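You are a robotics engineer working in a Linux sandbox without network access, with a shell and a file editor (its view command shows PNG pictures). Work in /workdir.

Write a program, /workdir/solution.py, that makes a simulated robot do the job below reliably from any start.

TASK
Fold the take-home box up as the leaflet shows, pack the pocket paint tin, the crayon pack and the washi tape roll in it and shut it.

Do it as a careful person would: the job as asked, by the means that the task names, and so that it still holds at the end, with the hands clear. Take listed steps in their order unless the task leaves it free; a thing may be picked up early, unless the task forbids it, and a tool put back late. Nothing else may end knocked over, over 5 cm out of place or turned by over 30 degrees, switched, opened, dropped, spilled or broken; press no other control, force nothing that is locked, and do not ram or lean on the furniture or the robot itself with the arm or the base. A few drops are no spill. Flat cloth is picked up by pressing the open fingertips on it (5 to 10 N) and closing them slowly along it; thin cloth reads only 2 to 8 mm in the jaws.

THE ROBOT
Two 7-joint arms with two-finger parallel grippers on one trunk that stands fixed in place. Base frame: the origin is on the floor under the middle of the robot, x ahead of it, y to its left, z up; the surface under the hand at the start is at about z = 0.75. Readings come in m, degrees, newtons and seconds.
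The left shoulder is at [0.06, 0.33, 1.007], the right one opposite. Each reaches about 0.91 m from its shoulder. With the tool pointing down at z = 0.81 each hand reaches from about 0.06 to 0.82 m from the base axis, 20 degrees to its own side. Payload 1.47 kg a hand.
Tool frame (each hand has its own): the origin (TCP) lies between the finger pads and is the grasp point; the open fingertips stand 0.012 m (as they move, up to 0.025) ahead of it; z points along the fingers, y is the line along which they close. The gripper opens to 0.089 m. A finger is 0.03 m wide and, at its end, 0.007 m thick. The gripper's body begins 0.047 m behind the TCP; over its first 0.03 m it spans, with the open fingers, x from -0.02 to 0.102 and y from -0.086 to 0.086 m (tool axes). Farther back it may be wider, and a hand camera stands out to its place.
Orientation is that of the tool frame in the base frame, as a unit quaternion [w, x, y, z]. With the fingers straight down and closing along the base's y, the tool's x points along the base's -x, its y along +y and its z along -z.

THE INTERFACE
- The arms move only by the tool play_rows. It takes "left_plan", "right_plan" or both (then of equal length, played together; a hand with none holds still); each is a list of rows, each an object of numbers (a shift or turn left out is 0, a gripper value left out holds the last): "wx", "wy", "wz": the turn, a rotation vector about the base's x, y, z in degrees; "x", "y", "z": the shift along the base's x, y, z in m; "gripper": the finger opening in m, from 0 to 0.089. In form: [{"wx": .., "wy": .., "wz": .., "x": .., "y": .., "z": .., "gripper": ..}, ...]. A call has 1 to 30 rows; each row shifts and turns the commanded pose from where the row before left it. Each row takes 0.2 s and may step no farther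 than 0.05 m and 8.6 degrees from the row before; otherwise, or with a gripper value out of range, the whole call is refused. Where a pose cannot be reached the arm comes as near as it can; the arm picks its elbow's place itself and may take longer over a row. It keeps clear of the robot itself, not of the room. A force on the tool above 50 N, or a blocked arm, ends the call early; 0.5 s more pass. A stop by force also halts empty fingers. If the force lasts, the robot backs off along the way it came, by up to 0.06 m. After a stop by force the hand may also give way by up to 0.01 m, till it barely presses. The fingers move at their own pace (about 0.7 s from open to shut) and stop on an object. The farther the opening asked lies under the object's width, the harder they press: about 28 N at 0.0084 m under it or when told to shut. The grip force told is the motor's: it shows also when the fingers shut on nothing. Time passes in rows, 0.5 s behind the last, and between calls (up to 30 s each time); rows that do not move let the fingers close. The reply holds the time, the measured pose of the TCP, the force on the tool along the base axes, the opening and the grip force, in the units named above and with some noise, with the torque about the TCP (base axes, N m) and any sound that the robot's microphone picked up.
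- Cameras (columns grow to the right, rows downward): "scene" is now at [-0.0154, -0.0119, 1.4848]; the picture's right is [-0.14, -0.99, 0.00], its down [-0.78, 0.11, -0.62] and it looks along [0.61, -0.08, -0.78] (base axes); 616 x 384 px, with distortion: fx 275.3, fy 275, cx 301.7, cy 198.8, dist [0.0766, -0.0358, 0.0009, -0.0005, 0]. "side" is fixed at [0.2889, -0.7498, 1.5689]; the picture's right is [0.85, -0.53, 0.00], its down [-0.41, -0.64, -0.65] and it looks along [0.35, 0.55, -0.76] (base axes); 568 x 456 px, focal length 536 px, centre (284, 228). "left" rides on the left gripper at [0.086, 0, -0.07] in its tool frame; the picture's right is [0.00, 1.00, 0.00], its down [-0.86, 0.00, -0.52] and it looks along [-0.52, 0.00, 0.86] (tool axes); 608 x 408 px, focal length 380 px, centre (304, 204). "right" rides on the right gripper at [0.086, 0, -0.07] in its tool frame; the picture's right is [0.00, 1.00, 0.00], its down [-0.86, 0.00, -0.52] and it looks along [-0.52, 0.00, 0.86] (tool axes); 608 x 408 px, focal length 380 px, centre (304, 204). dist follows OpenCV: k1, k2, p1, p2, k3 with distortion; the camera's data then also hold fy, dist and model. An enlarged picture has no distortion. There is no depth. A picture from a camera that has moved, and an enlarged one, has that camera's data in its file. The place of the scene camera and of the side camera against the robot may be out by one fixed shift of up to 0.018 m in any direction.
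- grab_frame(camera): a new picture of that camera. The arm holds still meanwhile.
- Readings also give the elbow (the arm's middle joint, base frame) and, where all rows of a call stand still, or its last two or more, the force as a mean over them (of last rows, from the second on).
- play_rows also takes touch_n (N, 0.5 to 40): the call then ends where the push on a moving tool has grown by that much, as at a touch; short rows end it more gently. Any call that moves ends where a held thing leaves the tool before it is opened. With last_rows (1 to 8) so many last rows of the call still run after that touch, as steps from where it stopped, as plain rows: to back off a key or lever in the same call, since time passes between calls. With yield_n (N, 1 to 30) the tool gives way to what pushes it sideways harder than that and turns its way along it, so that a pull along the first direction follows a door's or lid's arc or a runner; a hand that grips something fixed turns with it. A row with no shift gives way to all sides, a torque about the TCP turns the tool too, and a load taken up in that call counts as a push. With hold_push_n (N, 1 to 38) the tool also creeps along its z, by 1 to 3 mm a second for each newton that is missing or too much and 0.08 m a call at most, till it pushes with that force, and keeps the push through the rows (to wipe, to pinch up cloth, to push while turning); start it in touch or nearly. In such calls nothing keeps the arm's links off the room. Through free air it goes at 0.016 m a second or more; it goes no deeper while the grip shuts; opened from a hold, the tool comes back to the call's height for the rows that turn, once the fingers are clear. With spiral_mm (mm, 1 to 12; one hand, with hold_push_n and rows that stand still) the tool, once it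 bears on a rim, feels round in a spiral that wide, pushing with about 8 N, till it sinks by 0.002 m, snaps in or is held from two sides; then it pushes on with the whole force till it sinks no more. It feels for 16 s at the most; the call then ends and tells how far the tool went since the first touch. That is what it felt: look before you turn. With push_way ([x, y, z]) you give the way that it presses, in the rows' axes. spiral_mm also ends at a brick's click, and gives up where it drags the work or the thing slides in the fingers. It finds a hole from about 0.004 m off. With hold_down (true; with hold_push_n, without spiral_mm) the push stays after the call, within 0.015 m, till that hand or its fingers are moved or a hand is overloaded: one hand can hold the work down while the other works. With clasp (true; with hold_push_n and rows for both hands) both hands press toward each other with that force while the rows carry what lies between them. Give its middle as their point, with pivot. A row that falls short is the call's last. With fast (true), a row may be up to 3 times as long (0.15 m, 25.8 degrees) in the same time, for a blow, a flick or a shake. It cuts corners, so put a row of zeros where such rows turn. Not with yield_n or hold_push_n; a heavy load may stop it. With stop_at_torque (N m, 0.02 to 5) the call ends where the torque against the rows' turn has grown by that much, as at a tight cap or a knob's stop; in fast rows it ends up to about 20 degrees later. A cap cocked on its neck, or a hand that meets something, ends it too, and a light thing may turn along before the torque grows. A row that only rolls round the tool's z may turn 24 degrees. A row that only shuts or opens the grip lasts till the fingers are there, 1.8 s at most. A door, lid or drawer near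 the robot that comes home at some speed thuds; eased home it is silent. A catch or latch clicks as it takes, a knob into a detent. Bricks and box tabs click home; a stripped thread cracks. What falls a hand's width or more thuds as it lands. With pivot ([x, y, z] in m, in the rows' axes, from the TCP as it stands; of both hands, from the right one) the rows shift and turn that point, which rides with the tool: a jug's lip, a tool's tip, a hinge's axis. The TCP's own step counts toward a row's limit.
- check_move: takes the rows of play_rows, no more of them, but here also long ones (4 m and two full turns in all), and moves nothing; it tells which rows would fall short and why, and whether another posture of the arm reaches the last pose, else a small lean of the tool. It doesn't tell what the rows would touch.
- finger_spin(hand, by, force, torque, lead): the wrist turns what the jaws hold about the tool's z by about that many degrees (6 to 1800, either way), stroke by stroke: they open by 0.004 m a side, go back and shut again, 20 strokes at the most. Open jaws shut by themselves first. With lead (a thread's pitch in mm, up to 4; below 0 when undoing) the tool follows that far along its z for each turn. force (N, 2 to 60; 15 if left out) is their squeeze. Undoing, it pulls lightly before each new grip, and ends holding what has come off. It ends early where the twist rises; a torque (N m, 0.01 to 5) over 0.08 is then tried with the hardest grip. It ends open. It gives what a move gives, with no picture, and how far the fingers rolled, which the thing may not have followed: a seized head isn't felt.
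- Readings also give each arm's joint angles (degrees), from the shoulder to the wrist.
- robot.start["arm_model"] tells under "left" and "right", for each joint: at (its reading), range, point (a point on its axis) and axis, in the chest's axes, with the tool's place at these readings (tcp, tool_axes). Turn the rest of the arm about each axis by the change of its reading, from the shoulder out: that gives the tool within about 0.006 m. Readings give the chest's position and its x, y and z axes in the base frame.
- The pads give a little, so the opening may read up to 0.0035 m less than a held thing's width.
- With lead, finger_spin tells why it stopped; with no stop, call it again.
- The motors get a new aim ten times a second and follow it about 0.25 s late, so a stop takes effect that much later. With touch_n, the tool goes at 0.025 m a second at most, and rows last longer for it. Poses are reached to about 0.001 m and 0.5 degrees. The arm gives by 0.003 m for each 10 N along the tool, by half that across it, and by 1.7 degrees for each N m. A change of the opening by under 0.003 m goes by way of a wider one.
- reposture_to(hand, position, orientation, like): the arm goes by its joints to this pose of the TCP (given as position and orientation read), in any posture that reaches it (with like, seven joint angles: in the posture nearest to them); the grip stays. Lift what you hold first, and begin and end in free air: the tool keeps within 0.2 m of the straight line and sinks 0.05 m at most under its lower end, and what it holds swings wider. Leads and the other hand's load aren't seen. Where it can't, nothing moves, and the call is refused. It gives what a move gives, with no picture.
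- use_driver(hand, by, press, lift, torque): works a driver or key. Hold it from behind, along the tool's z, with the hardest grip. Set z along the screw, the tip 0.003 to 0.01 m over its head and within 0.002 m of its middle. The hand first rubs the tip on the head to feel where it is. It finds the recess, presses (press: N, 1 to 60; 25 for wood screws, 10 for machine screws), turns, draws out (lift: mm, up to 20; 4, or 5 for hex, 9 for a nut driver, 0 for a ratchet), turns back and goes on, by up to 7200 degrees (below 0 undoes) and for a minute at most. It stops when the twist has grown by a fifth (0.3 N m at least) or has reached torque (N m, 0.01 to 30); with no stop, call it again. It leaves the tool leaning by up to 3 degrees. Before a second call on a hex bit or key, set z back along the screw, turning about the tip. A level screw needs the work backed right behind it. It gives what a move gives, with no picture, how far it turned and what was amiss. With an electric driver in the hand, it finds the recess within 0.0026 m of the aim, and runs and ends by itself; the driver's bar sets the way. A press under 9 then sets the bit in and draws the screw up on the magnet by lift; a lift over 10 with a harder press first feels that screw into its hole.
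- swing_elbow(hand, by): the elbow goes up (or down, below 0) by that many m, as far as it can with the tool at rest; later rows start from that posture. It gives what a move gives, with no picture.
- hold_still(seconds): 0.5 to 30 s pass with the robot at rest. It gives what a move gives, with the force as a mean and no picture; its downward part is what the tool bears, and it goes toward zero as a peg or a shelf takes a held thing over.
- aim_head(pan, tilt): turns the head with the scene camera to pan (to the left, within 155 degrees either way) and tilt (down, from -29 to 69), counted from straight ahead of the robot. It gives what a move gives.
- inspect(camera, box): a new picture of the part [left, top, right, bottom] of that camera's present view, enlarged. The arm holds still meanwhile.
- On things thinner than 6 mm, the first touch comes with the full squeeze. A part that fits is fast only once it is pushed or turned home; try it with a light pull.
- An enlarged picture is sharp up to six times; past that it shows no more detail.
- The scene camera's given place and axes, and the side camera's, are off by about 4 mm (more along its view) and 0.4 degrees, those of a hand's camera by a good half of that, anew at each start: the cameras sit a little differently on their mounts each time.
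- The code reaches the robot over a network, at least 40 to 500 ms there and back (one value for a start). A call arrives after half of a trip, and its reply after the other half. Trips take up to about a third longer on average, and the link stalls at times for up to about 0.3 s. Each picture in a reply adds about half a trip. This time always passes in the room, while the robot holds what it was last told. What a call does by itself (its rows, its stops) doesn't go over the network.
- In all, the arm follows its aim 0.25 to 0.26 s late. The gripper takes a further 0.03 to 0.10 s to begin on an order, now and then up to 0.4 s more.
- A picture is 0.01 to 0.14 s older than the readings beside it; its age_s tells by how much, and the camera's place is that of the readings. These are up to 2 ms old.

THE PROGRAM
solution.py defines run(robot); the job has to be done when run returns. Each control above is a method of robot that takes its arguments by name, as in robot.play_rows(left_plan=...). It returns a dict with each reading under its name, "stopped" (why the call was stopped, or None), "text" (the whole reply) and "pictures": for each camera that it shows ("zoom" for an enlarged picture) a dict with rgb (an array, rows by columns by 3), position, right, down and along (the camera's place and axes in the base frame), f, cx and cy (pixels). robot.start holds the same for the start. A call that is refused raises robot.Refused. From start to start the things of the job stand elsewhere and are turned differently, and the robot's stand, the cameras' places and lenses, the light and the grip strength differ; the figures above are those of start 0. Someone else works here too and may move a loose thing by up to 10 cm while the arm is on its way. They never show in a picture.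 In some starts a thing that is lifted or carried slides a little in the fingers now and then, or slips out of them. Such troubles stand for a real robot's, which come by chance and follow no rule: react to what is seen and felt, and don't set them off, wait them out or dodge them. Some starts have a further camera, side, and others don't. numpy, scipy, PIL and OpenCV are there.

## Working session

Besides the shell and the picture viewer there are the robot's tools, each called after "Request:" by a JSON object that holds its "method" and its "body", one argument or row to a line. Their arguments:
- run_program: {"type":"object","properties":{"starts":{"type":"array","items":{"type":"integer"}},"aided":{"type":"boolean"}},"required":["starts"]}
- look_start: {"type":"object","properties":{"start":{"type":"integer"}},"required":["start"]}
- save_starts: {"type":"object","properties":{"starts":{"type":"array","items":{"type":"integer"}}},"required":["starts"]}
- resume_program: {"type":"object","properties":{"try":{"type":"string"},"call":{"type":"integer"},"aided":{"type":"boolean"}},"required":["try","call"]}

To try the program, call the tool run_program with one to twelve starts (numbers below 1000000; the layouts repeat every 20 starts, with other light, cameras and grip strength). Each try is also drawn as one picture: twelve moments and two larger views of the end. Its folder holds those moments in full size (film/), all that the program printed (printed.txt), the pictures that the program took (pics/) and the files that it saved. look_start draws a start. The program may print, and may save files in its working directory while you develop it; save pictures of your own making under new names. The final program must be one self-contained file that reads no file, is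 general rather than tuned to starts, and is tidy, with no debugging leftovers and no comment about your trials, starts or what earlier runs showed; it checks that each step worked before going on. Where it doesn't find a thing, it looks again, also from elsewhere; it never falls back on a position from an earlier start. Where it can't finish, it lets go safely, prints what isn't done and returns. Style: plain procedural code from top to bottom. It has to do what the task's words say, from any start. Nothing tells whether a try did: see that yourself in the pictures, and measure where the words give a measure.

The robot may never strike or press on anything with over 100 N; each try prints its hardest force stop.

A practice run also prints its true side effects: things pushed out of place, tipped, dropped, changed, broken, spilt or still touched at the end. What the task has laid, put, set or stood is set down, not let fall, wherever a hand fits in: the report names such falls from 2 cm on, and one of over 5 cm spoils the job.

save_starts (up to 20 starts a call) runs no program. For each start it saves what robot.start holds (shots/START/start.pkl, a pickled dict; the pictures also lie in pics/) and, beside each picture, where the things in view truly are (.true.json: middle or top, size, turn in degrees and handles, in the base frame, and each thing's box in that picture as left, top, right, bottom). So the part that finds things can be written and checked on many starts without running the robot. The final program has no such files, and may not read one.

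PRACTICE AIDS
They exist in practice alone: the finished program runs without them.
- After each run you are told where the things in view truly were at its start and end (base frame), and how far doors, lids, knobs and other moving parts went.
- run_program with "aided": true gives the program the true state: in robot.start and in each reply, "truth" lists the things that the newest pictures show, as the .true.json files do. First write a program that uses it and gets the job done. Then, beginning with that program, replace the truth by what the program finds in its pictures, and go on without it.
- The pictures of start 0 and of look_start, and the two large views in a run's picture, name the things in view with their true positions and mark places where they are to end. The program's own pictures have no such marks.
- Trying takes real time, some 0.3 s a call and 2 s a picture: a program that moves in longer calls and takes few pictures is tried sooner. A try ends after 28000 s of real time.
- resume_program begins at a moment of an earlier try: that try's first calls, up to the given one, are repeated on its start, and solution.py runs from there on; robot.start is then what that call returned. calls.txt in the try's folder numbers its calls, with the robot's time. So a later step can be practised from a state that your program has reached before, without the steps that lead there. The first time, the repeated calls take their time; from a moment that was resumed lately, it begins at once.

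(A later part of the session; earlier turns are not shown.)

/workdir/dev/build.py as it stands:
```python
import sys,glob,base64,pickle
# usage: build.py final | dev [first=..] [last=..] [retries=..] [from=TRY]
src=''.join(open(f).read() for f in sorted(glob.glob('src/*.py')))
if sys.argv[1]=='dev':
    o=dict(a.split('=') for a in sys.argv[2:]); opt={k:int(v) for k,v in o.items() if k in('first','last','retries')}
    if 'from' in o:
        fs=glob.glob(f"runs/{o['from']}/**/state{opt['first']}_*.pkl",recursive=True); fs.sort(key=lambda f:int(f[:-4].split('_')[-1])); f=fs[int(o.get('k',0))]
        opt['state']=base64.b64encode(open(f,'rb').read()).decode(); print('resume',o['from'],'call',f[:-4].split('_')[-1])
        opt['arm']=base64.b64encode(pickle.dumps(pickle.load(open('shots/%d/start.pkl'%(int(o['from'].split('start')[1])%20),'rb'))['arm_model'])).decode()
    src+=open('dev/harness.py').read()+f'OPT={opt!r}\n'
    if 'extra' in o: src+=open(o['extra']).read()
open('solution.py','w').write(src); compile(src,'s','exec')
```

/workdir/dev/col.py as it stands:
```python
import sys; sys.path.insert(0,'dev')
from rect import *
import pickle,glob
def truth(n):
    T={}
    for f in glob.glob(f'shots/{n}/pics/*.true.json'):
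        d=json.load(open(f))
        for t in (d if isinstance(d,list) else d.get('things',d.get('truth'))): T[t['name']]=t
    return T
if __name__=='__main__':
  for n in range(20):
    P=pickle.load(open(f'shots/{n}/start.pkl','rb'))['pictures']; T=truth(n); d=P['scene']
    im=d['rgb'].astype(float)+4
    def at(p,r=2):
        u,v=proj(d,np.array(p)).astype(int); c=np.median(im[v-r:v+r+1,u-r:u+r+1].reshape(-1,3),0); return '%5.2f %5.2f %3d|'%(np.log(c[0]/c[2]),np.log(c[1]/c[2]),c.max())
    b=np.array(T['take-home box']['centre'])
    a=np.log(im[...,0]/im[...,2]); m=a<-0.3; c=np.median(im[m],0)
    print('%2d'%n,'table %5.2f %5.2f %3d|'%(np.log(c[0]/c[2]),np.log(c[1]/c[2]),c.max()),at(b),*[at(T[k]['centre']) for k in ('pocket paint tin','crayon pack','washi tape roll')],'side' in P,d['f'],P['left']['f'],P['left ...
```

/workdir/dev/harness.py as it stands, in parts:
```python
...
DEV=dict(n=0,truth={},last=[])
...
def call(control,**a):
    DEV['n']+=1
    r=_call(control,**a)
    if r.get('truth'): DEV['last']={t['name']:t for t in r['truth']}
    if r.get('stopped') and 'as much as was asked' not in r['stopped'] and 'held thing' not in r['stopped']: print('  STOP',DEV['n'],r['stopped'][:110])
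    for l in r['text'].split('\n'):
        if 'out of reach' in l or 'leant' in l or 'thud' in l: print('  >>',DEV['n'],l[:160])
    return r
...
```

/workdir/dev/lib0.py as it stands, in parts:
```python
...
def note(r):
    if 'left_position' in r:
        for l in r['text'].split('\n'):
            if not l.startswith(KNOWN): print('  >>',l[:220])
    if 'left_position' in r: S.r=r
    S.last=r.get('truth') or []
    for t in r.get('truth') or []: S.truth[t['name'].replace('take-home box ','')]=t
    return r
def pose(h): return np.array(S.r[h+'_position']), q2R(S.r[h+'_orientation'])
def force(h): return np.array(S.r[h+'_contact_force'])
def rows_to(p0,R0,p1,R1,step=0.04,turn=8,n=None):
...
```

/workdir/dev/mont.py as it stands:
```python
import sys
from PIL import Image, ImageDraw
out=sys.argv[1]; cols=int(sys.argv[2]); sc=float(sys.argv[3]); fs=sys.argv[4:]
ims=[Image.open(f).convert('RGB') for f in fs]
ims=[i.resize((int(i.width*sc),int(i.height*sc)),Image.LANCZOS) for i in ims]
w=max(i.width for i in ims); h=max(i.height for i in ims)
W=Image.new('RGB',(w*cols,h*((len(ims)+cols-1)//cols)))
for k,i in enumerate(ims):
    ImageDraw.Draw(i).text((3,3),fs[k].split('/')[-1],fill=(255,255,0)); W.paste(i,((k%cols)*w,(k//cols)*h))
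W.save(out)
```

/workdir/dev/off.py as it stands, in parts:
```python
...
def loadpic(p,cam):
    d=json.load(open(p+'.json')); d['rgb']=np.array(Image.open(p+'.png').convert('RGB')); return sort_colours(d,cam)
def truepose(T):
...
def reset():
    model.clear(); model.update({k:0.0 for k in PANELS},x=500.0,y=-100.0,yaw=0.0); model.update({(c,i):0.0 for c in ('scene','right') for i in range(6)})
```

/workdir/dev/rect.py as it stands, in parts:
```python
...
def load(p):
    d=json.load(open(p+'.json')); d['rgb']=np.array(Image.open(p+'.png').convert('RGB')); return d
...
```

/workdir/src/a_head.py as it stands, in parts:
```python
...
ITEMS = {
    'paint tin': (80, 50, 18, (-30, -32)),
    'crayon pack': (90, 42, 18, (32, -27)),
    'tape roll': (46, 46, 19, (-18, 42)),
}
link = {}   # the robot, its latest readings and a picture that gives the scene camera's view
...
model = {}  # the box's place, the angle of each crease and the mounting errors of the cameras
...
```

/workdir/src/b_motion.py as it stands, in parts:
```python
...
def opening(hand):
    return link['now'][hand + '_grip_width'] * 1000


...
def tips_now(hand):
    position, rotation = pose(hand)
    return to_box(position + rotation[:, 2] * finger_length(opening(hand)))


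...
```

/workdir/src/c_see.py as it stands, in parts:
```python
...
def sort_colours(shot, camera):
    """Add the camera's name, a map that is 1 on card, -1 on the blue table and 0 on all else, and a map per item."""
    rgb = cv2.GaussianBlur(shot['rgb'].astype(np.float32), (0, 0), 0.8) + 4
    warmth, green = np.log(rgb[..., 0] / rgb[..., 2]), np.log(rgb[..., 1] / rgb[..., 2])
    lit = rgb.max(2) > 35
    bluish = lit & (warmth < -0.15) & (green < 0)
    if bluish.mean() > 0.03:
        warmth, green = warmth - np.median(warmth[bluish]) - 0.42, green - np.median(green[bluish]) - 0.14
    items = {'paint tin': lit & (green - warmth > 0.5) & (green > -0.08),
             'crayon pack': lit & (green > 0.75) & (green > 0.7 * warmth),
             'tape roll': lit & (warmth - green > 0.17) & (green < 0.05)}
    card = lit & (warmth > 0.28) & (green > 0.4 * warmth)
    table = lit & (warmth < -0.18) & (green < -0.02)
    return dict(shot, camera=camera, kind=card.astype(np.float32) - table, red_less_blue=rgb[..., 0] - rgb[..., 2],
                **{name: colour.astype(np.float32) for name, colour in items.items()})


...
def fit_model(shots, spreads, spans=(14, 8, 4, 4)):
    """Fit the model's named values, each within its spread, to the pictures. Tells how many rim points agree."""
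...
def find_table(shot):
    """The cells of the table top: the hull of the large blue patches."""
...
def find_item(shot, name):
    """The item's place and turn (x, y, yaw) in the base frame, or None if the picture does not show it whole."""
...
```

View /workdir/pics/m.png

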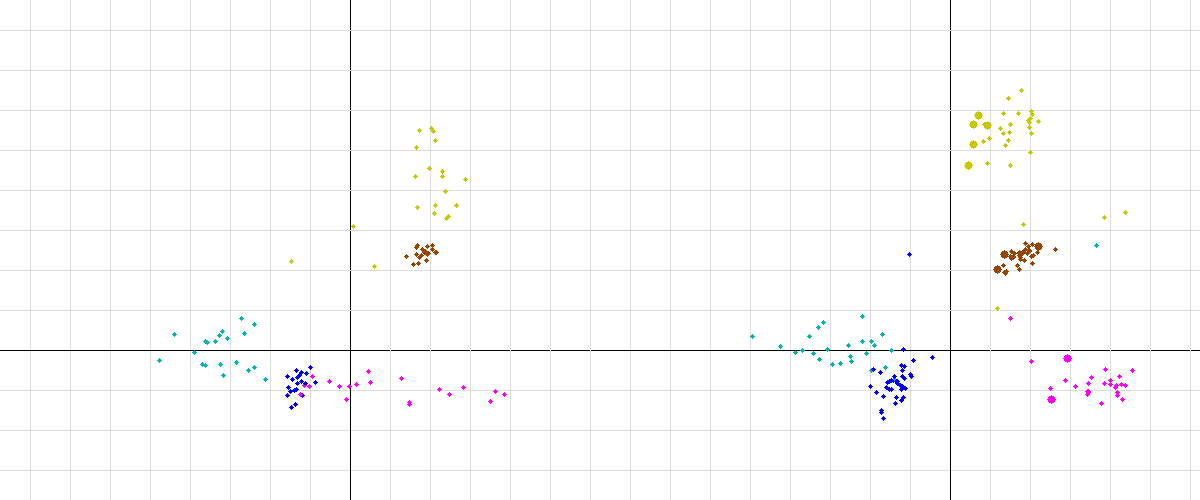

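```bash
cd /workdir; python - <<'E'
p='src/c_see.py'; s=open(p).read()
a=s.index("    items = {'paint tin'"); b=s.index("    card = lit &")
s=s[:a]+"""    red, yellow = (rgb[..., 0] - rgb[..., 1]) / rgb.max(2), (rgb[..., 1] - rgb[..., 2]) / rgb.max(2)
    items = {'paint tin': lit & (red < -0.22) & (red - yellow / 2 < -0.25) & (yellow < 0.25),
             'crayon pack': lit & (yellow - red / 2 > 0.27) & (yellow > 0.27),
             'tape roll': lit & (red > 0.07) & (yellow < 0.2 * red)}
"""+s[b:]
open(p,'w').write(s)
E
cat > dev/o7.py <<'E'
exec(open('dev/off.py').read())
N={'paint tin':'pocket paint tin','crayon pack':'crayon pack','tape roll':'washi tape roll'}
for n in range(20):
    P=pickle.load(open(f'shots/{n}/start.pkl','rb'))['pictures']; T=truth(n); reset(); model.update(zip(('x','y','yaw'),truepose(T)))
    sh=sort_colours(P['scene'],'scene'); fit_model([sh],{('scene',i):15. if i<3 else .4 for i in range(6)},(8,6,4,3,3)); link['table']=find_table(sh); out=f'{n:2d} '
    for cam in('scene','left'):
        sh=sort_colours(P[cam],cam)
        for k in ITEMS:
            p=find_item(sh,k); t=T[N[k]]
            out+='      -        |' if p is None else '%5.1f%5.1f%5.0f|'%(*(p[:2]-1000*np.array(t['centre'][:2])),(p[2]-t['yaw']+90)%180-90 if k!='tape roll' else 0)
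    print(out)
for d,k,t in(('053_start7','tape roll',(351,149)),('053_start3','crayon pack',(498,199))):
    reset(); link['table'][:]=1
    for f in sorted(glob.glob(f'runs/{d}/pics/*_left.png'))[1:6]: print(find_item(loadpic(f[:-4],'left'),k),t)
E
python dev/o7.py; grep -n "def \|^    " dev/s1.py | sed -n 1,70p | cut -c1-220
```

```text
 0   1.4 -0.3    1|      -        |      -        |  3.6 -2.7   -1|  6.1 -3.3    0|  6.2 -4.5    0|
 1   1.6  1.9   -0| 11.0 -5.3  -21|  8.0 -2.5    0| -0.7 -1.1    0| -0.6 -1.2   -0|      -        |
 2   1.7  1.8    0|  2.1 -1.7   -1|  3.7 -0.6    0|  1.9 -1.2   -1|      -        |  3.6 -0.3    0|
 3   0.5  2.7    1|  2.5  3.4   -0|  5.0  4.4    0| -3.1 -1.1   -1| -3.5 -1.5   -0| -2.7 -0.7    0|
 4   0.1  0.2    0|  7.1  3.4   -1|  4.1  2.2    0|  2.9  1.0    1|  6.7  0.4   -0|  4.9  0.6    0|
 5   0.7  1.3    4| -1.3  1.4   -1|  5.2 -0.2    0| -1.3  0.5   -0|      -        |      -        |
 6   3.1 -0.2   -0|  2.9  1.6    1|  4.6  2.4    0|      -        | -0.5  1.0   -0|  1.3  1.0    0|
 7   0.2  2.8    2|  2.1  0.0   -3|  2.1  2.5    0|  3.1 -2.7   -0|  3.6 -1.4   -0|  4.8 -3.0    0|
 8   1.4 -1.5   -1|  3.6 -2.0    0|  3.3  3.3    0|  2.4  3.1    0|  2.9  3.7    0|  2.9  3.5    0|
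 9   3.4  2.3    1|  4.0  2.9   -1|  3.5  4.7    0| -1.1  2.6   -0|  0.6  1.5    0|  0.4  1.4    0|
10   3.0  1.6    0|  7.8 -4.8  -10|      -        |  2.3  1.1    0|  2.6  1.1    0|  2.8  0.5    0|
11   1.2  1.7    0|  2.7  0.9    0|  1.0 -0.1    0|      -        |  0.7 -0.4    1|      -        |
12   2.0 -1.7   -4|  8.0 -0.1   -8|  2.1  3.3    0| -0.5  0.7   -0|  0.6  2.7    0|      -        |
13   2.3  2.7   -0|  1.4  4.8   -6|      -        |  4.8  0.3    0|  1.3  0.3   -0|  2.6 -0.6    0|
14   2.6 -0.6   -1|  2.7  2.5   -5|  4.6  4.2    0|  2.4 -1.9    0|  2.0 -2.1   -0|      -        |
15   0.7  2.6    1|  1.8  4.8   -1|  2.2 -0.9    0|      -        | -3.2  1.0   -1| -2.6  3.7    0|
16   1.4 -0.3   -0|  1.8  1.3   -3|  2.2  6.2    0|  0.8 -1.9   -0| -1.1 -1.0   -0|  3.4 -1.4    0|
17   3.2  1.8    3| -2.8  3.5   -3|  0.2  3.3    0|  2.3 -2.5    1|  1.3 -1.4   -1|      -        |
18   1.6  2.9    1|  1.4  2.8    0|  4.4  0.8    0|  0.1  0.9   -0|      -        |      -        |
19   1.4  0.4   -0|  2.7 -1.9   -4|  3.9 -0.7    0| -2.4 -0.3   -0| -2.2 -0.3   -1| -0.7  0.5    0|
[372.49 113.72 116.57] (351, 149)
[354.06 150.5  116.57] (351, 149)
[353.77 150.57 122.01] (351, 149)
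[354.15 150.11  90.  ] (351, 149)
[349.75 151.27  90.  ] (351, 149)
[501.28 158.42 145.49] (498, 199)
[501.38 197.87 139.09] (498, 199)
[502.06 197.42 139.29] (498, 199)
[501.14 197.8  139.4 ] (498, 199)
[501.7  197.17 139.21] (498, 199)
2:def hold(h,x,y,N=28,lean=25):
3:    R=rx(-lean if h=='left' else lean)@DOWN
4:    path(h,[tip(x,y,90,R),tip(x,y,10,R)]); go(h,*tip(x,y,-3,R),touch_n=3)
5:    play(h,[row()]*3,hold_push_n=N,push_way=[0,0,-1],hold_down=True)
6:def bias(h,N,b):
7:    for i in range(3):
8:        e=(force(h)@S.B)[:2]-np.array(b)
9:        if np.linalg.norm(e)<2.5 and abs(force(h)[2]-N)<4: break
10:        d=e*0.45
11:        play(h,[row(d[0]/3,d[1]/3)]*3+[row()]*2,hold_push_n=N,push_way=[0,0,-1],hold_down=True)
12:def unhold(h,up=110):
13:    p,R=pose(h); S.cmd[h]=(p,R); go(h,p+[0,0,up/1000]); play(h,[row()]*2)
14:def park(h): go(h,*tip(0,170 if h=='left' else -170,150,DOWN))
15:def see(name):
16:    look()
17:    if name not in [t['name'].replace('take-home box ','') for t in S.last]: note(S.robot.grab_frame(camera='scene'))
18:    if name not in [t['name'].replace('take-home box ','') for t in S.last]: print('unseen',name)
19:    return S.truth[name]['now']
20:def st(h,txt):
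21:    print(txt,tipB(h).round(1),'F',(force(h)@S.B).round(1),end=' '); look(); angles()
22:def edgepose(R0,u,at,r,z,t=2):
23:    u=np.array([u[0],u[1],0.]); R=Rot.from_rotvec(np.cross(u,[0,0,1])*np.radians(t)).as_matrix()@R0
24:    q=np.array([at[0],at[1],0])+u*r
25:    return tip(q[0],q[1],z,R,0,(-15*np.sign(R0[:,0]@u),0,0))
26:def lift(h,R0,u,at,L,Fr,top):
27:    def E(r,z): return edgepose(R0,u,at,r,z)
28:    u3=np.array([u[0],u[1],0.])
29:    path(h,[E(L+9,90)+(0.0,),E(L+9,10)]); go(h,*E(L+9,-0.3),step=0.005); go(h,*E(L-3,-0.3),step=0.004)
30:    c=(tipB(h)[:2]-at)@u-15-L; C=comp(h); print('edge',c.round(1),(force(h)@S.B).round(1))
31:    def arc(a):
32:        Ft=200/L*min(1,a/14); F=u3*(Fr*cd(a)+Ft*sd(a))+[0,0,Fr*sd(a)-Ft*cd(a)]; p,R=E(c+L*cd(a),L*sd(a)-0.5)
33:        return p-S.B@C@F/1000,R
34:    path(h,[arc(0)],step=0.003)
35:    path(h,[arc(a) for a in np.linspace(0,top,8)[1:]],step=0.012); st(h,'lift')
36:    path(h,[E(L*cd(top)+18,L*sd(top)),E(L+9,L*sd(top)*0.6)],step=0.02)
37:def side(s):
38:    h='right'; u=np.array([s,0.])
39:    bias('left',28,(-s*7,0)); look(); boxframe()
40:    lift(h,DOWN,u,(s*81.4,35),53.4,15,42)
41:    def E(x,z): return edgepose(DOWN,u,(0,-40),x,z)
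42:    path(h,[E(143,25),E(143,5)])
43:    path(h,[E(x,z) for x,z in ((120,6),(105,15),(85,36),(55,40),(30,40))],step=0.008)
44:    z=24
45:    for i in range(3):
46:        path(h,[E(22,z)],step=0.005); st(h,'down')
47:        path(h,[E(30,45),E(60,58),E(100,70)],step=0.015)
48:        r=see(NAME[s]+' side'); print('rest',r)
49:        if r>84 or r<60: break
50:        z=max(12,z-(87-r)*1.5)
51:        path(h,[E(105,40),E(55,40),E(28,40)],step=0.01)
52:    path(h,[E(100,100),tip(s*100,-150,120,DOWN),tip(0,-170,120,DOWN)])
53:def ears(h,e,gp=0.028):
54:    R=rz(90*e)@DOWN
55:    for s in (-1,1):
56:        look(); boxframe(); name=f"{NAME[s]} {'front' if e>0 else 'back'} ear"
57:        def A(x,y,z,g): return tip(s*(x+g*500),e*y,z,R,g)+(g,)
58:        g=0.05
59:        path(h,[A(60,150,110,g),A(150,110,110,g),A(150,110,22,g)])
60:        path(h,[A(90,122,22,g),A(60,122,22,g),A(36,110,22,g),A(34,53,22,g)],step=0.012)
61:        print('swept',see(name),end=' ')
62:        g=gp
63:        path(h,[A(83-g*1000,53,22,g)],step=0.005)
64:        print('pinched',S.r[h+'_grip_width'],see(name),end=' ')
65:        g=0.05
66:        path(h,[A(34,53,22,g),A(34,105,22,g)],step=0.02); path(h,[A(34,105,110,g)])
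67:        print('rest',see(name)); angles()
```

```bash
cd /workdir; python - <<'E'
p='dev/harness.py'; s=open(p).read()
s=s.replace("""    if r.get('truth'): DEV""","""    if 'left_position' in r:
        fr=[f for f in traceback.extract_stack()[:-1] if f.name not in('f','run','<module>','call','move')][-2:]
        hs=[h for h in aim if h+'_plan' in a or a.get('hand')==h]
        if control not in('grab_frame','inspect'):
            o=[h for h in aim if h not in hs and np.linalg.norm(force(h))>3]
            DEV.setdefault('tr',open('trace.txt','w')) if 'tr' not in DEV else 0
            DEV['tr'].write(f"{DEV['n']} t{r['t']:.0f} {fr[0].name[:10]}.{fr[1].name[:10]}:{fr[1].lineno} "+' '.join(f"{h[0].upper()}{tips_now(h)} F{force(h).round()} g{opening(h):.1f}/{r[h+'_gripper_force']:.0f}" for h in hs+o)+(' STOP '+r['stopped'][:60] if r.get('stopped') else '')+' '.join(re.findall('heard.*',r['text']))+'\\n'); DEV['tr'].flush()
    if r.get('truth'): DEV""")
open(p,'w').write(s)
E
grep -n "def tip\|def fl\|def go\|def path" -A7 dev/lib0.py dev/lib1.py | cut -c1-200 | head -60; python dev/mont.py pics/m.png 4 0.6 $(ls runs/053_start17/film/* | head -12); ls runs/053_start17/film; grep -h "edge\|lift" runs/01[4-9]*/printed.txt runs/02[0-3]*/printed.txt | cut -c1-120 | head -20
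```

```text
dev/lib0.py:31:def path(h,wps,step=0.04,turn=8,**kw):
dev/lib0.py-32-    p,R=S.cmd[h]; rows=[]
dev/lib0.py-33-    for w in wps:
dev/lib0.py-34-        p1=np.array(w[0],float); R1=R if len(w)<2 or w[1] is None else w[1]
dev/lib0.py-35-        rs=rows_to(p,R,p1,R1,step,turn)
dev/lib0.py-36-        if len(w)>2 and w[2] is not None: rs[0]['gripper']=w[2]
dev/lib0.py-37-        rows+=rs; p,R=p1,R1
dev/lib0.py-38-    for i in range(0,len(rows),30):
--
dev/lib0.py:46:def go(h,p,R=None,g=None,**kw): return path(h,[(p,R,g)],**kw)
dev/lib0.py-47-def grip(h,g): return note(S.robot.play_rows(**{h+'_plan':[dict(gripper=g)]}))
dev/lib0.py-48-def rep(h,s=''):
dev/lib0.py-49-    p,R=pose(h); print(s,h,'t',S.r['t'],'p',p,'err',(p-S.cmd[h][0])*1000,'F',force(h),'g',S.r[h+'_grip_width'])
dev/lib0.py-50-TZ=0.75
dev/lib0.py-51-def boxframe():
dev/lib0.py-52-    b=S.truth['take-home box']; a=b['yaw']+180
dev/lib0.py-53-    try:
--
dev/lib0.py:63:def tip(x,y,z,R,g=0.0,off=(0,0,0)):
dev/lib0.py-64-    R=S.B@R
dev/lib0.py-65-    return W(x,y,z)-R@(np.array([0,0,ahead(g)])+np.array(off)/1000),R
dev/lib0.py:66:def tipB(h,g=None):
dev/lib0.py-67-    p,R=pose(h); return toB(p+R[:,2]*ahead(S.r[h+'_grip_width'] if g is None else g))
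dev/lib0.py-68-def rp(h,s=''):
dev/lib0.py-69-    print(s,h,'tip',tipB(h).round(1),'z',(pose(h)[1][:,2]@S.B).round(2),'F',(force(h)@S.B).round(1),'g',S.r[h+'_grip_width'],S.r[h+'_gripper_force'])
dev/lib0.py-70-CAMS={}
dev/lib0.py-71-def look(cam='side',P=None,half=0.2,show=None):
dev/lib0.py-72-    if P is None: P=W(0,-20,20)
dev/lib0.py-73-    d=CAMS.get(cam) or (S.robot.start.get('pictures') or {}).get(cam) if cam in ('side','scene') else None
--
dev/lib0.py:98:def path2(wps,step=0.04,turn=8,**kw):
dev/lib0.py-99-    cur={h:S.cmd[h] for h in S.cmd}; rows={h:[] for h in S.cmd}
dev/lib0.py-100-    for w in wps:
dev/lib0.py-101-        n=max(len(rows_to(*cur[h],w[h][0],w[h][1],step,turn)) for h in w)
dev/lib0.py-102-        for h in cur:
dev/lib0.py-103-            t=w.get(h,cur[h]); rs=rows_to(*cur[h],t[0],t[1],n=n)
dev/lib0.py-104-            if len(t)>2: rs[0]['gripper']=t[2]
dev/lib0.py-105-            rows[h]+=rs; cur[h]=t[:2]
--
dev/lib0.py:113:def go2(l,r,**kw): return path2([{'left':l,'right':r}],**kw)
dev/lib0.py-114-
dev/lib0.py-115-def logc(h):
dev/lib0.py-116-    with open('comp.jsonl','a') as f:
dev/lib0.py-117-        f.write(json.dumps(dict(h=h,q=list(S.r[h+'_joint angles']),cp=S.cmd[h][0].tolist(),cR=S.cmd[h][1].tolist(),p=pose(h)[0].tolist(),R=pose(h)[1].tolist(),F=force(h).tolist(),T=lis
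dev/lib0.py-118-
dev/lib0.py-119-def spin(h,a):
dev/lib0.py-120-    n=int(np.ceil(abs(a)/22)); p,R=S.cmd[h]
--
dev/lib1.py:11:def path(h,wps,step=0.04,turn=8,**kw):
dev/lib1.py-12-    todo=samples(h,wps,step,turn)
dev/lib1.py-13-    while todo:
dev/lib1.py-14-        todo=samples(h,todo[:1],0.045,8.3)+todo[1:]
dev/lib1.py-15-        p,R=S.cmd[h]; rows=[]
dev/lib1.py-16-        for p1,R1,g in todo[:30]:
dev/lib1.py-17-            r=rows_to(p,R,p1,R1,n=1)[0]; p,R=p1,R1
dev/lib1.py-18-            if g is not None: r['gripper']=g
00_0s.png
01_16s.png
02_21s.png
03_32s.png
04_38s.png
05_48s.png
06_50s.png
07_62s.png
08_70s.png
09_83s.png
10_89s.png
11_101s.png
edge right tip [157.7 -25.4   0.9] z [-0.03 -0.   -1.  ] F [-0.4 -0.3 -0.1] g 0.0 14.8
edge right tip [-155.7  -23.3    3. ] z [ 0.03  0.   -1.  ] F [-0.6  0.6  0.8] g 0.0 14.7
edge right tip [-155.6  -13.3    0.6] z [ 0.04 -0.   -1.  ] F [ 0.1 -1.1  0.4] g 0.0 16.8
edge right tip [155.1 -14.3   2.9] z [-0.03  0.   -1.  ] F [-0.6  0.1  1.3] g 0.0 14.8
lift tip [-115.5   -1.    27.5] F [-0.7 -0.6 -1.2] other [ 1.4 -1.1  3.8]  {'right side': 1.2} [0.435, -0.09, 0.751] -17
lift tip [140.1   1.5  25.4] F [ 0.1 -0.  -0.4] other [-4.5  5.6 20.6]  {'right side': 1.2} [0.435, -0.091, 0.751] -177.
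lift tip [ 124.2 -234.    21.1] F [-1.   0.7  0.8] other [-2.6  6.9 20.5]  {'right side': 1.2} [0.436, -0.093, 0.751] -1
lift tip [-124.4 -236.8   21.2] F [ 0.5 -0.5  0.3] other [-3.7  5.3 22. ]  {'right side': 1.2} [0.436, -0.093, 0.752] -1
edge l [134.1   0. ] F[-7.1  2.6  2.5] r [7.  3.1] F[ 6.   2.2 27.8]  {} [0.426, -0.091, 0.751] -176.0 0
lift l [118.3  38.6] F[-13.3   0.3   8.1] r [7.1 3.1] F[ 6.7  1.  27.8]  {'right side': 46.3} [0.426, -0.091, 0.751] -17
edge l [7.9 6.2] F[-0.5  0.1  3.1] r [132.4   0.2] F[2.7 0.2 0.9]  {'right side': 19.7} [0.424, -0.095, 0.751] -176.0 0
lift l [7.9 6.2] F[-1.9  0.2  3.5] r [108.1  27.3] F[ 0.   0.7 -0.6]  {'right side': 19.7} [0.412, -0.096, 0.751] -175.0
edge l [134.9   0.2] F[-6.2 -0.   3.4] r [5.8 3. ] F[ 5.4 -0.5 28.4]  {} [0.47, -0.135, 0.751] 164.0 0
lift l [120.6  36.5] F[-14.9  -2.5   6.3] r [6. 3.] F[ 6.2  0.6 27.3]  {'right side': 43.3} [0.47, -0.134, 0.751] 164.0 
edge l [4.1 4.6] F[-2.5  0.7  5.2] r [134.6   0.1] F[ 2.7 -3.   5.2]  {'right side': 16.6} [0.469, -0.136, 0.751] 164.0 
lift l [4.7 4.5] F[-2.5  0.7  6. ] r [110.7  26.9] F[ 0.  -0.1 -0.5]  {'right side': 16.6} [0.459, -0.133, 0.751] 166.0 
```

```bash
cd /workdir; python dev/build.py dev retries=0 last=4
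```

```text
(no output)
```

Request:
{"method": "run_program", "body": {
  "starts": [17,7],
  "aided": true
}}

```text
start 17: the program ran to its end; ended at 100 s after 54 calls; force stops 0; side effects: none; picture: runs/054_start17/film.png
truly, at the start (base frame, m): take-home box middle [0.426, -0.091, 0.751], turned -176.0 degrees; pocket paint tin middle [0.6, 0.184, 0.759], turned 176.0 degrees; take-home box inside top [0.426, -0.093, 0.753], turned -176.0 degrees; crayon pack middle [0.458, 0.234, 0.759], turned 96.0 degrees; washi tape roll middle [0.328, 0.152, 0.759], turned -96.0 degrees; take-home box left side middle [0.534, -0.083, 0.751], turned to -0.0 degrees (shut 90.0, open 0.0); take-home box back wall middle [0.434, -0.204, 0.751], turned to -0.0 degrees (shut 90.0, open 0.0); take-home box front wall middle [0.418, 0.022, 0.751], turned to -0.0 degrees (shut 90.0, open 0.0); take-home box right side middle [0.318, -0.098, 0.751], turned to -0.0 degrees (shut 90.0, open 0.0); take-home box left back ear middle [0.542, -0.196, 0.751], turned to 0.0 degrees (shut 90.0, open 0.0); take-home box left front ear middle [0.526, 0.029, 0.751], turned to -0.0 degrees (shut 90.0, open 0.0); take-home box wall top middle [0.416, 0.052, 0.751], turned to -0.0 degrees (shut 90.0, open 0.0); take-home box right back ear middle [0.326, -0.211, 0.751], turned to 0.0 degrees (shut 90.0, open 0.0); take-home box inner wall middle [0.414, 0.081, 0.751], turned to -0.0 degrees (shut 90.0, open 0.0); take-home box right front ear middle [0.311, 0.014, 0.751], turned to -0.0 degrees (shut 90.0, open 0.0); box leaflet middle [0.721, -0.187, 0.883], turned -88.0 degrees
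truly, at the end (base frame, m): take-home box middle [0.426, -0.091, 0.751], turned -176.0 degrees; pocket paint tin middle [0.6, 0.184, 0.759], turned 176.0 degrees; take-home box inside top [0.426, -0.093, 0.753], turned -176.0 degrees; crayon pack middle [0.458, 0.234, 0.759], turned 96.0 degrees; washi tape roll middle [0.328, 0.152, 0.759], turned -96.0 degrees; take-home box lid flap middle [0.448, -0.415, 0.751], turned to 0.0 degrees (shut 90.0, open 0.0); take-home box right lid wing middle [0.344, -0.322, 0.752], turned to 0.0 degrees (shut 90.0, open 0.0); take-home box lid middle [0.441, -0.312, 0.751], turned to -0.0 degrees (shut 90.0, open 0.0); take-home box left lid wing middle [0.539, -0.308, 0.752], turned to 0.0 degrees (shut 90.0, open 0.0); take-home box right back ear middle [0.326, -0.211, 0.752], turned to 0.0 degrees (shut 90.0, open 0.0); folded painting t-shirt middle [0.639, 0.575, 0.781], turned -89.0 degrees; take-home box back wall middle [0.434, -0.204, 0.751], turned to 0.0 degrees (shut 90.0, open 0.0); folded painting t-shirt middle [0.642, 0.58, 0.76], turned -91.0 degrees
truly, parts that move: take-home box left side turns from 90 (shut) to 0 (open) degrees: -0 at the start, -0 to -0 on the way, 0 at the end; take-home box back wall turns from 90 (shut) to 0 (open) degrees: -0 at the start, -0 to -0 on the way, 0 at the end; take-home box front wall turns from 90 (shut) to 0 (open) degrees: -0 at the start, -0 to -0 on the way, 0 at the end; take-home box right side turns from 90 (shut) to 0 (open) degrees: -0 at the start, -0 to 0.8 on the way, 0 at the end; take-home box left back ear turns from 90 (shut) to 0 (open) degrees: 0 at the start, 0 to 0 on the way, 0 at the end; take-home box left front ear turns from 90 (shut) to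 0 (open) degrees: -0 at the start, -0 to -0 on the way, 0 at the end; take-home box wall top turns from 90 (shut) to 0 (open) degrees: -0 at the start, -0 to -0 on the way, -0 at the end; take-home box right back ear turns from 90 (shut) to 0 (open) degrees: 0 at the start, 0 to 0 on the way, 0 at the end
#0 find the blank @0 t=0
#1 make room @25 t=45
  work [ 390. -150.   -5.]
#2 fold the near side @29 t=45
  L30 (426,-91,3.7) e(-0.6,0.1,-0.2)
  L36 (426,-92,3.6) e(-0.6,-0.2,-0.3)
  L44 (426,-92,3.6) e(-0.6,-0.3,-0.4)
Could not fold the near side: the near side did not come up.
#2 fold the near side @54 t=100
dev stop

start 7: the program ran to its end; ended at 179 s after 112 calls; force stops 0; side effects: kit box is still touched; picture: runs/054_start7/film.png
truly, at the start (base frame, m): take-home box middle [0.469, -0.135, 0.751], turned 164.0 degrees; pocket paint tin middle [0.474, 0.206, 0.759], turned 72.0 degrees; take-home box inside top [0.469, -0.136, 0.753], turned 164.0 degrees; crayon pack middle [0.673, 0.22, 0.759], turned 165.0 degrees; washi tape roll middle [0.373, 0.112, 0.759], turned 45.0 degrees; take-home box front wall middle [0.501, -0.026, 0.751], turned to -0.0 degrees (shut 90.0, open 0.0); take-home box right side middle [0.365, -0.105, 0.751], turned to -0.0 degrees (shut 90.0, open 0.0); take-home box wall top middle [0.509, 0.003, 0.751], turned to -0.0 degrees (shut 90.0, open 0.0); take-home box right front ear middle [0.397, 0.003, 0.751], turned to -0.0 degrees (shut 90.0, open 0.0); take-home box left side middle [0.573, -0.165, 0.751], turned to -0.0 degrees (shut 90.0, open 0.0); take-home box inner wall middle [0.517, 0.031, 0.751], turned to -0.0 degrees (shut 90.0, open 0.0); take-home box back wall middle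 [0.438, -0.244, 0.751], turned to -0.0 degrees (shut 90.0, open 0.0); take-home box left front ear middle [0.604, -0.057, 0.751], turned to -0.0 degrees (shut 90.0, open 0.0); take-home box right back ear middle [0.334, -0.213, 0.751], turned to 0.0 degrees (shut 90.0, open 0.0); take-home box left back ear middle [0.542, -0.273, 0.751], turned to 0.0 degrees (shut 90.0, open 0.0); take-home box lid middle [0.408, -0.347, 0.751], turned to 0.0 degrees (shut 90.0, open 0.0)
truly, at the end (base frame, m): take-home box middle [0.443, -0.122, 0.751], turned 174.0 degrees; pocket paint tin middle [0.474, 0.206, 0.759], turned 72.0 degrees; take-home box inside top [0.443, -0.123, 0.753], turned 174.0 degrees; crayon pack middle [0.673, 0.22, 0.759], turned 165.0 degrees; washi tape roll middle [0.354, 0.149, 0.759], turned 44.0 degrees; take-home box front wall middle [0.456, -0.009, 0.752], turned to 0.0 degrees (shut 90.0, open 0.0); take-home box wall top middle [0.459, 0.02, 0.752], turned to -0.0 degrees (shut 90.0, open 0.0); take-home box left front ear middle [0.545, -0.02, 0.777], turned to -0.5 degrees (shut 90.0, open 0.0); take-home box right front ear middle [0.364, 0.0, 0.776], turned to -7.4 degrees (shut 90.0, open 0.0); take-home box left side middle [0.532, -0.132, 0.777], turned to 72.8 degrees (shut 90.0, open 0.0); take-home box right side middle [0.355, -0.112, 0.777], turned to 73.4 degrees (shut 90.0, open 0.0); take-home box inner wall middle [0.463, 0.05, 0.752], turned to -0.0 degrees (shut 90.0, open 0.0); take-home box back wall middle [0.43, -0.234, 0.752], turned to 0.1 degrees (shut 90.0, open 0.0); take-home box left back ear middle [0.519, -0.244, 0.777], turned to -0.5 degrees (shut 90.0, open 0.0); take-home box right back ear middle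 [0.338, -0.223, 0.776], turned to -7.3 degrees (shut 90.0, open 0.0); take-home box lid middle [0.418, -0.342, 0.752], turned to -0.1 degrees (shut 90.0, open 0.0)
truly, parts that move: take-home box front wall turns from 90 (shut) to 0 (open) degrees: -0 at the start, -0 to 0.1 on the way, 0 at the end; take-home box right side turns from 90 (shut) to 0 (open) degrees: -0 at the start, -0 to 144.8 on the way, 73.4 at the end; take-home box wall top turns from 90 (shut) to 0 (open) degrees: -0 at the start, -0 to -0 on the way, -0 at the end; take-home box right front ear turns from 90 (shut) to 0 (open) degrees: -0 at the start, -20.3 to -0 on the way, -7.4 at the end; take-home box left side turns from 90 (shut) to 0 (open) degrees: -0 at the start, -0 to 140.7 on the way, 72.8 at the end; take-home box inner wall turns from 90 (shut) to 0 (open) degrees: -0 at the start, -0 to -0 on the way, -0 at the end; take-home box back wall turns from 90 (shut) to 0 (open) degrees: -0 at the start, -0 to 0.1 on the way, 0.1 at the end; take-home box left front ear turns from 90 (shut) to 0 (open) degrees: -0 at the start, -10.4 to 0.1 on the way, -0.5 at the end
#0 find the blank @0 t=0
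#1 make room @25 t=38
  work [ 440. -120.   -5.]
#2 fold the near side @45 t=64
  L46 (469,-136,-16.4) e(-0.2,-1.1,-0.3)
  L52 (469,-137,-16.4) e(-0.3,-1.5,-0.2)
  L60 (469,-137,-16.4) e(-0.7,-1.8,-0.3) sN=14/14
  L70 (483,-134,-8.7) e(-0.7,-1.8,-0.1) sN=85/74 efN=0/-7 ebN=0/-7
#3 slide the box within reach @70 t=107
  L76 (476,-131,-8.1) e(-0.4,-1.5,-0.3)
  L87 (441,-121,-5.5) e(-1.5,-1.1,-0.1)
#4 fold the far side @87 t=133
  L88 (441,-121,-5.5) e(-1.5,-0.9,-0.1) sN=82
  L94 (443,-123,-5.6) e(-1.2,-1.2,-0.1) sN=81/73
  L102 (443,-123,-5.7) e(-1.3,-1.2,-0.1) sF=18/17
  L112 (442,-123,-6.5) e(-1.4,-1.1,-0.0) sF=74/73 sN=79/73
The box is folded, packed and shut.
```

```bash
cd /workdir; sed -n '/^3[1-9] \|^4[0-3] /p' runs/054_start17/trace.txt; echo; sed -n '/^4[7-9] \|^[5-9][0-9] \|^10[0-9] /p' runs/054_start7/trace.txt | grep -v "stow\|rise"; sed -n 68,200p dev/s1.py | cut -c1-200
```

```text
31 t55 hold.approach:235 L[-2.7 51.5 12.9] F[ 1. -1.  0.] g0.1/18
32 t57 fold_side.hold:265 L[-1.2 53.   5.1] F[-0.  0. -0.] g0.1/18 STOP stopped in row 1 (left hand): the force on the tool changed 
33 t58 hold.press:241 L[-0.8 52.4  3.3] F[-8.  8. 28.] g0.1/18
34 t60 brace.press:241 L[-0.8 52.4  3.4] F[ 1.  1. 27.] g0.1/18
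35 t62 brace.press:241 L[-0.8 52.5  3.4] F[ 5.  0. 28.] g0.1/18
37 t69 reach_edge.approach:235 R[-158.    33.6    9.3] F[ 0. -0. -0.] g0.0/19 L[-1.7 53.4  3.4] F[ 4. -1. 27.] g0.1/18
38 t70 reach_edge.settle:199 R[-158.3   33.9    9.4] F[0. 1. 0.] g0.0/18 L[-1.7 53.4  3.4] F[ 3.  0. 27.] g0.1/18
39 t72 fold_side.prise_side:776 R[-149.    36.6    1. ] F[-4.  0. -0.] g0.0/16 L[-1.7 53.4  3.4] F[ 3.  1. 28.] g0.1/18
40 t73 fold_side.prise_side:785 R[-148.8   36.4    1.7] F[-11.   0.  -0.] g0.0/16 L[-1.7 53.4  3.4] F[ 3. -0. 27.] g0.1/18
41 t76 fold_side.prise_side:786 R[-130.9   35.1   38.8] F[-0.  0.  1.] g0.0/18 L[-1.7 53.3  3.4] F[ 4.  0. 28.] g0.1/18
42 t77 fold_side.prise_side:787 R[-160.2   34.9   25.7] F[ 1.  0. -0.] g0.0/18 L[-1.7 53.3  3.4] F[ 3.  1. 27.] g0.1/17
43 t78 _run_code.fold_side:802 R[-166.4  -39.6   28.5] F[ 1. -0. -1.] g0.0/19 L[-1.7 53.3  3.4] F[ 3.  0. 28.] g0.1/18

47 t70 hold.approach:235 L[-2.2 49.8 13.3] F[0. 1. 0.] g0.0/18
48 t72 fold_side.hold:265 L[-1.6 49.6  4.8] F[1. 0. 0.] g0.0/18 STOP stopped in row 1 (left hand): the force on the tool changed 
49 t73 hold.press:241 L[-0.8 49.4  3.3] F[-9.  7. 29.] g0.0/17
50 t75 brace.press:241 L[-0.8 49.4  3.5] F[ 0.  0. 28.] g0.0/17
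51 t76 brace.press:241 L[-0.8 49.4  3.5] F[ 6. -0. 27.] g0.0/17
53 t82 reach_edge.approach:235 R[-160.3   30.7    8.9] F[ 1. -0. -1.] g0.2/18 L[-1.7 50.2  3.5] F[ 5. -1. 28.] g0.0/17
54 t83 reach_edge.settle:199 R[-159.7   30.7    9.1] F[-0.  0. -1.] g0.2/17 L[-1.7 50.2  3.5] F[ 6. -1. 28.] g0.0/17
59 t90 _run_code.fold_side:802 R[-164.8  -35.3   26.3] F[ 1.  0. -0.] g0.2/17 L[-1.8 50.2  3.5] F[ 5.  1. 28.] g0.0/17
61 t91 _run_code.fold_side:808 R[-158.2  -34.4    6.7] F[0. 0. 0.] g0.2/17 L[-1.6 50.7  3.5] F[ 6.  0. 28.] g0.0/17
62 t95 _run_code.fold_side:809 R[-44.1 -36.3  41.3] F[-4. -1.  1.] g0.2/17 L[ 2.9 55.7  3.4] F[ 8.  4. 28.] g0.0/17
63 t96 _run_code.fold_side:810 R[-36.  -34.9  32.2] F[-5. -4. 13.] g0.2/15 L[ 2.8 55.7  3.4] F[ 8.  5. 29.] g0.0/17
64 t99 _run_code.fold_side:811 R[-125.7  -36.7  111. ] F[ 0. -1. -1.] g0.2/17 L[ 2.7 55.7  3.4] F[ 8.  5. 28.] g0.0/17
77 t121 slide_box.approach:235 R[-85.9 -30.3  24.6] F[0. 0. 0.] g34.1/0
78 t122 _run_code.slide_box:827 R[-81.9 -30.   25.6] F[-1. -1.  3.] g3.0/18
79 t123 slide_box.grip:188 R[-81.9 -30.   25.6] F[-1. -0.  3.] g3.0/18
80 t125 _run_code.slide_box:835 R[-81.9 -31.3  25.9] F[-0.  0. -0.] g3.0/19
81 t126 slide_box.grip:188 R[-80.8 -31.4  25.6] F[1. 1. 0.] g29.9/0
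89 t140 hold.approach:235 L[ 1.9 49.  10.4] F[ 0.  0. -0.] g0.0/17
90 t141 fold_side.hold:265 L[ 1.6 49.8  4.8] F[ 0.  1. -0.] g0.0/17 STOP stopped in row 1 (left hand): the force on the tool changed 
91 t142 hold.press:241 L[ 3.1 48.7  3.3] F[-8.  7. 28.] g0.0/17
92 t144 brace.press:241 L[ 3.2 48.6  3.3] F[-8.  3. 28.] g0.0/18
93 t146 brace.press:241 L[ 3.3 48.6  3.3] F[-6.  0. 28.] g0.0/17
95 t152 reach_edge.approach:235 R[157.7  35.7   8. ] F[-0. -0.  1.] g0.0/18 L[ 1.8 50.6  3.3] F[-6.  1. 28.] g0.0/17
96 t153 reach_edge.settle:199 R[157.6  35.4   8.5] F[-1.  0. -1.] g0.0/17 L[ 1.8 50.6  3.3] F[-7.  1. 29.] g0.0/17
101 t160 _run_code.fold_side:802 R[164.9 -41.6  26.6] F[-0. -0.  1.] g0.0/17 L[ 1.9 50.6  3.3] F[-6.  1. 29.] g0.0/18
103 t162 _run_code.fold_side:808 R[158.3 -40.2   6.1] F[-0.  0.  0.] g0.0/17 L[ 1.8 50.6  3.3] F[-6.  1. 28.] g0.0/17
104 t167 _run_code.fold_side:809 R[ 46.9 -41.8  44.2] F[ 1. -1.  2.] g0.0/15 L[ 1.1 50.4  3.3] F[-6.  2. 28.] g0.0/17
105 t168 _run_code.fold_side:810 R[ 38.1 -41.7  35.2] F[-9. -4. 21.] g0.0/16 L[ 1.3 50.4  3.3] F[-5.  0. 28.] g0.0/17
106 t171 _run_code.fold_side:811 R[124.2 -41.9 112.2] F[-1.  0.  0.] g0.0/17 L[ 1.5 50.4  3.3] F[-5.  1. 28.] g0.0/17
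```

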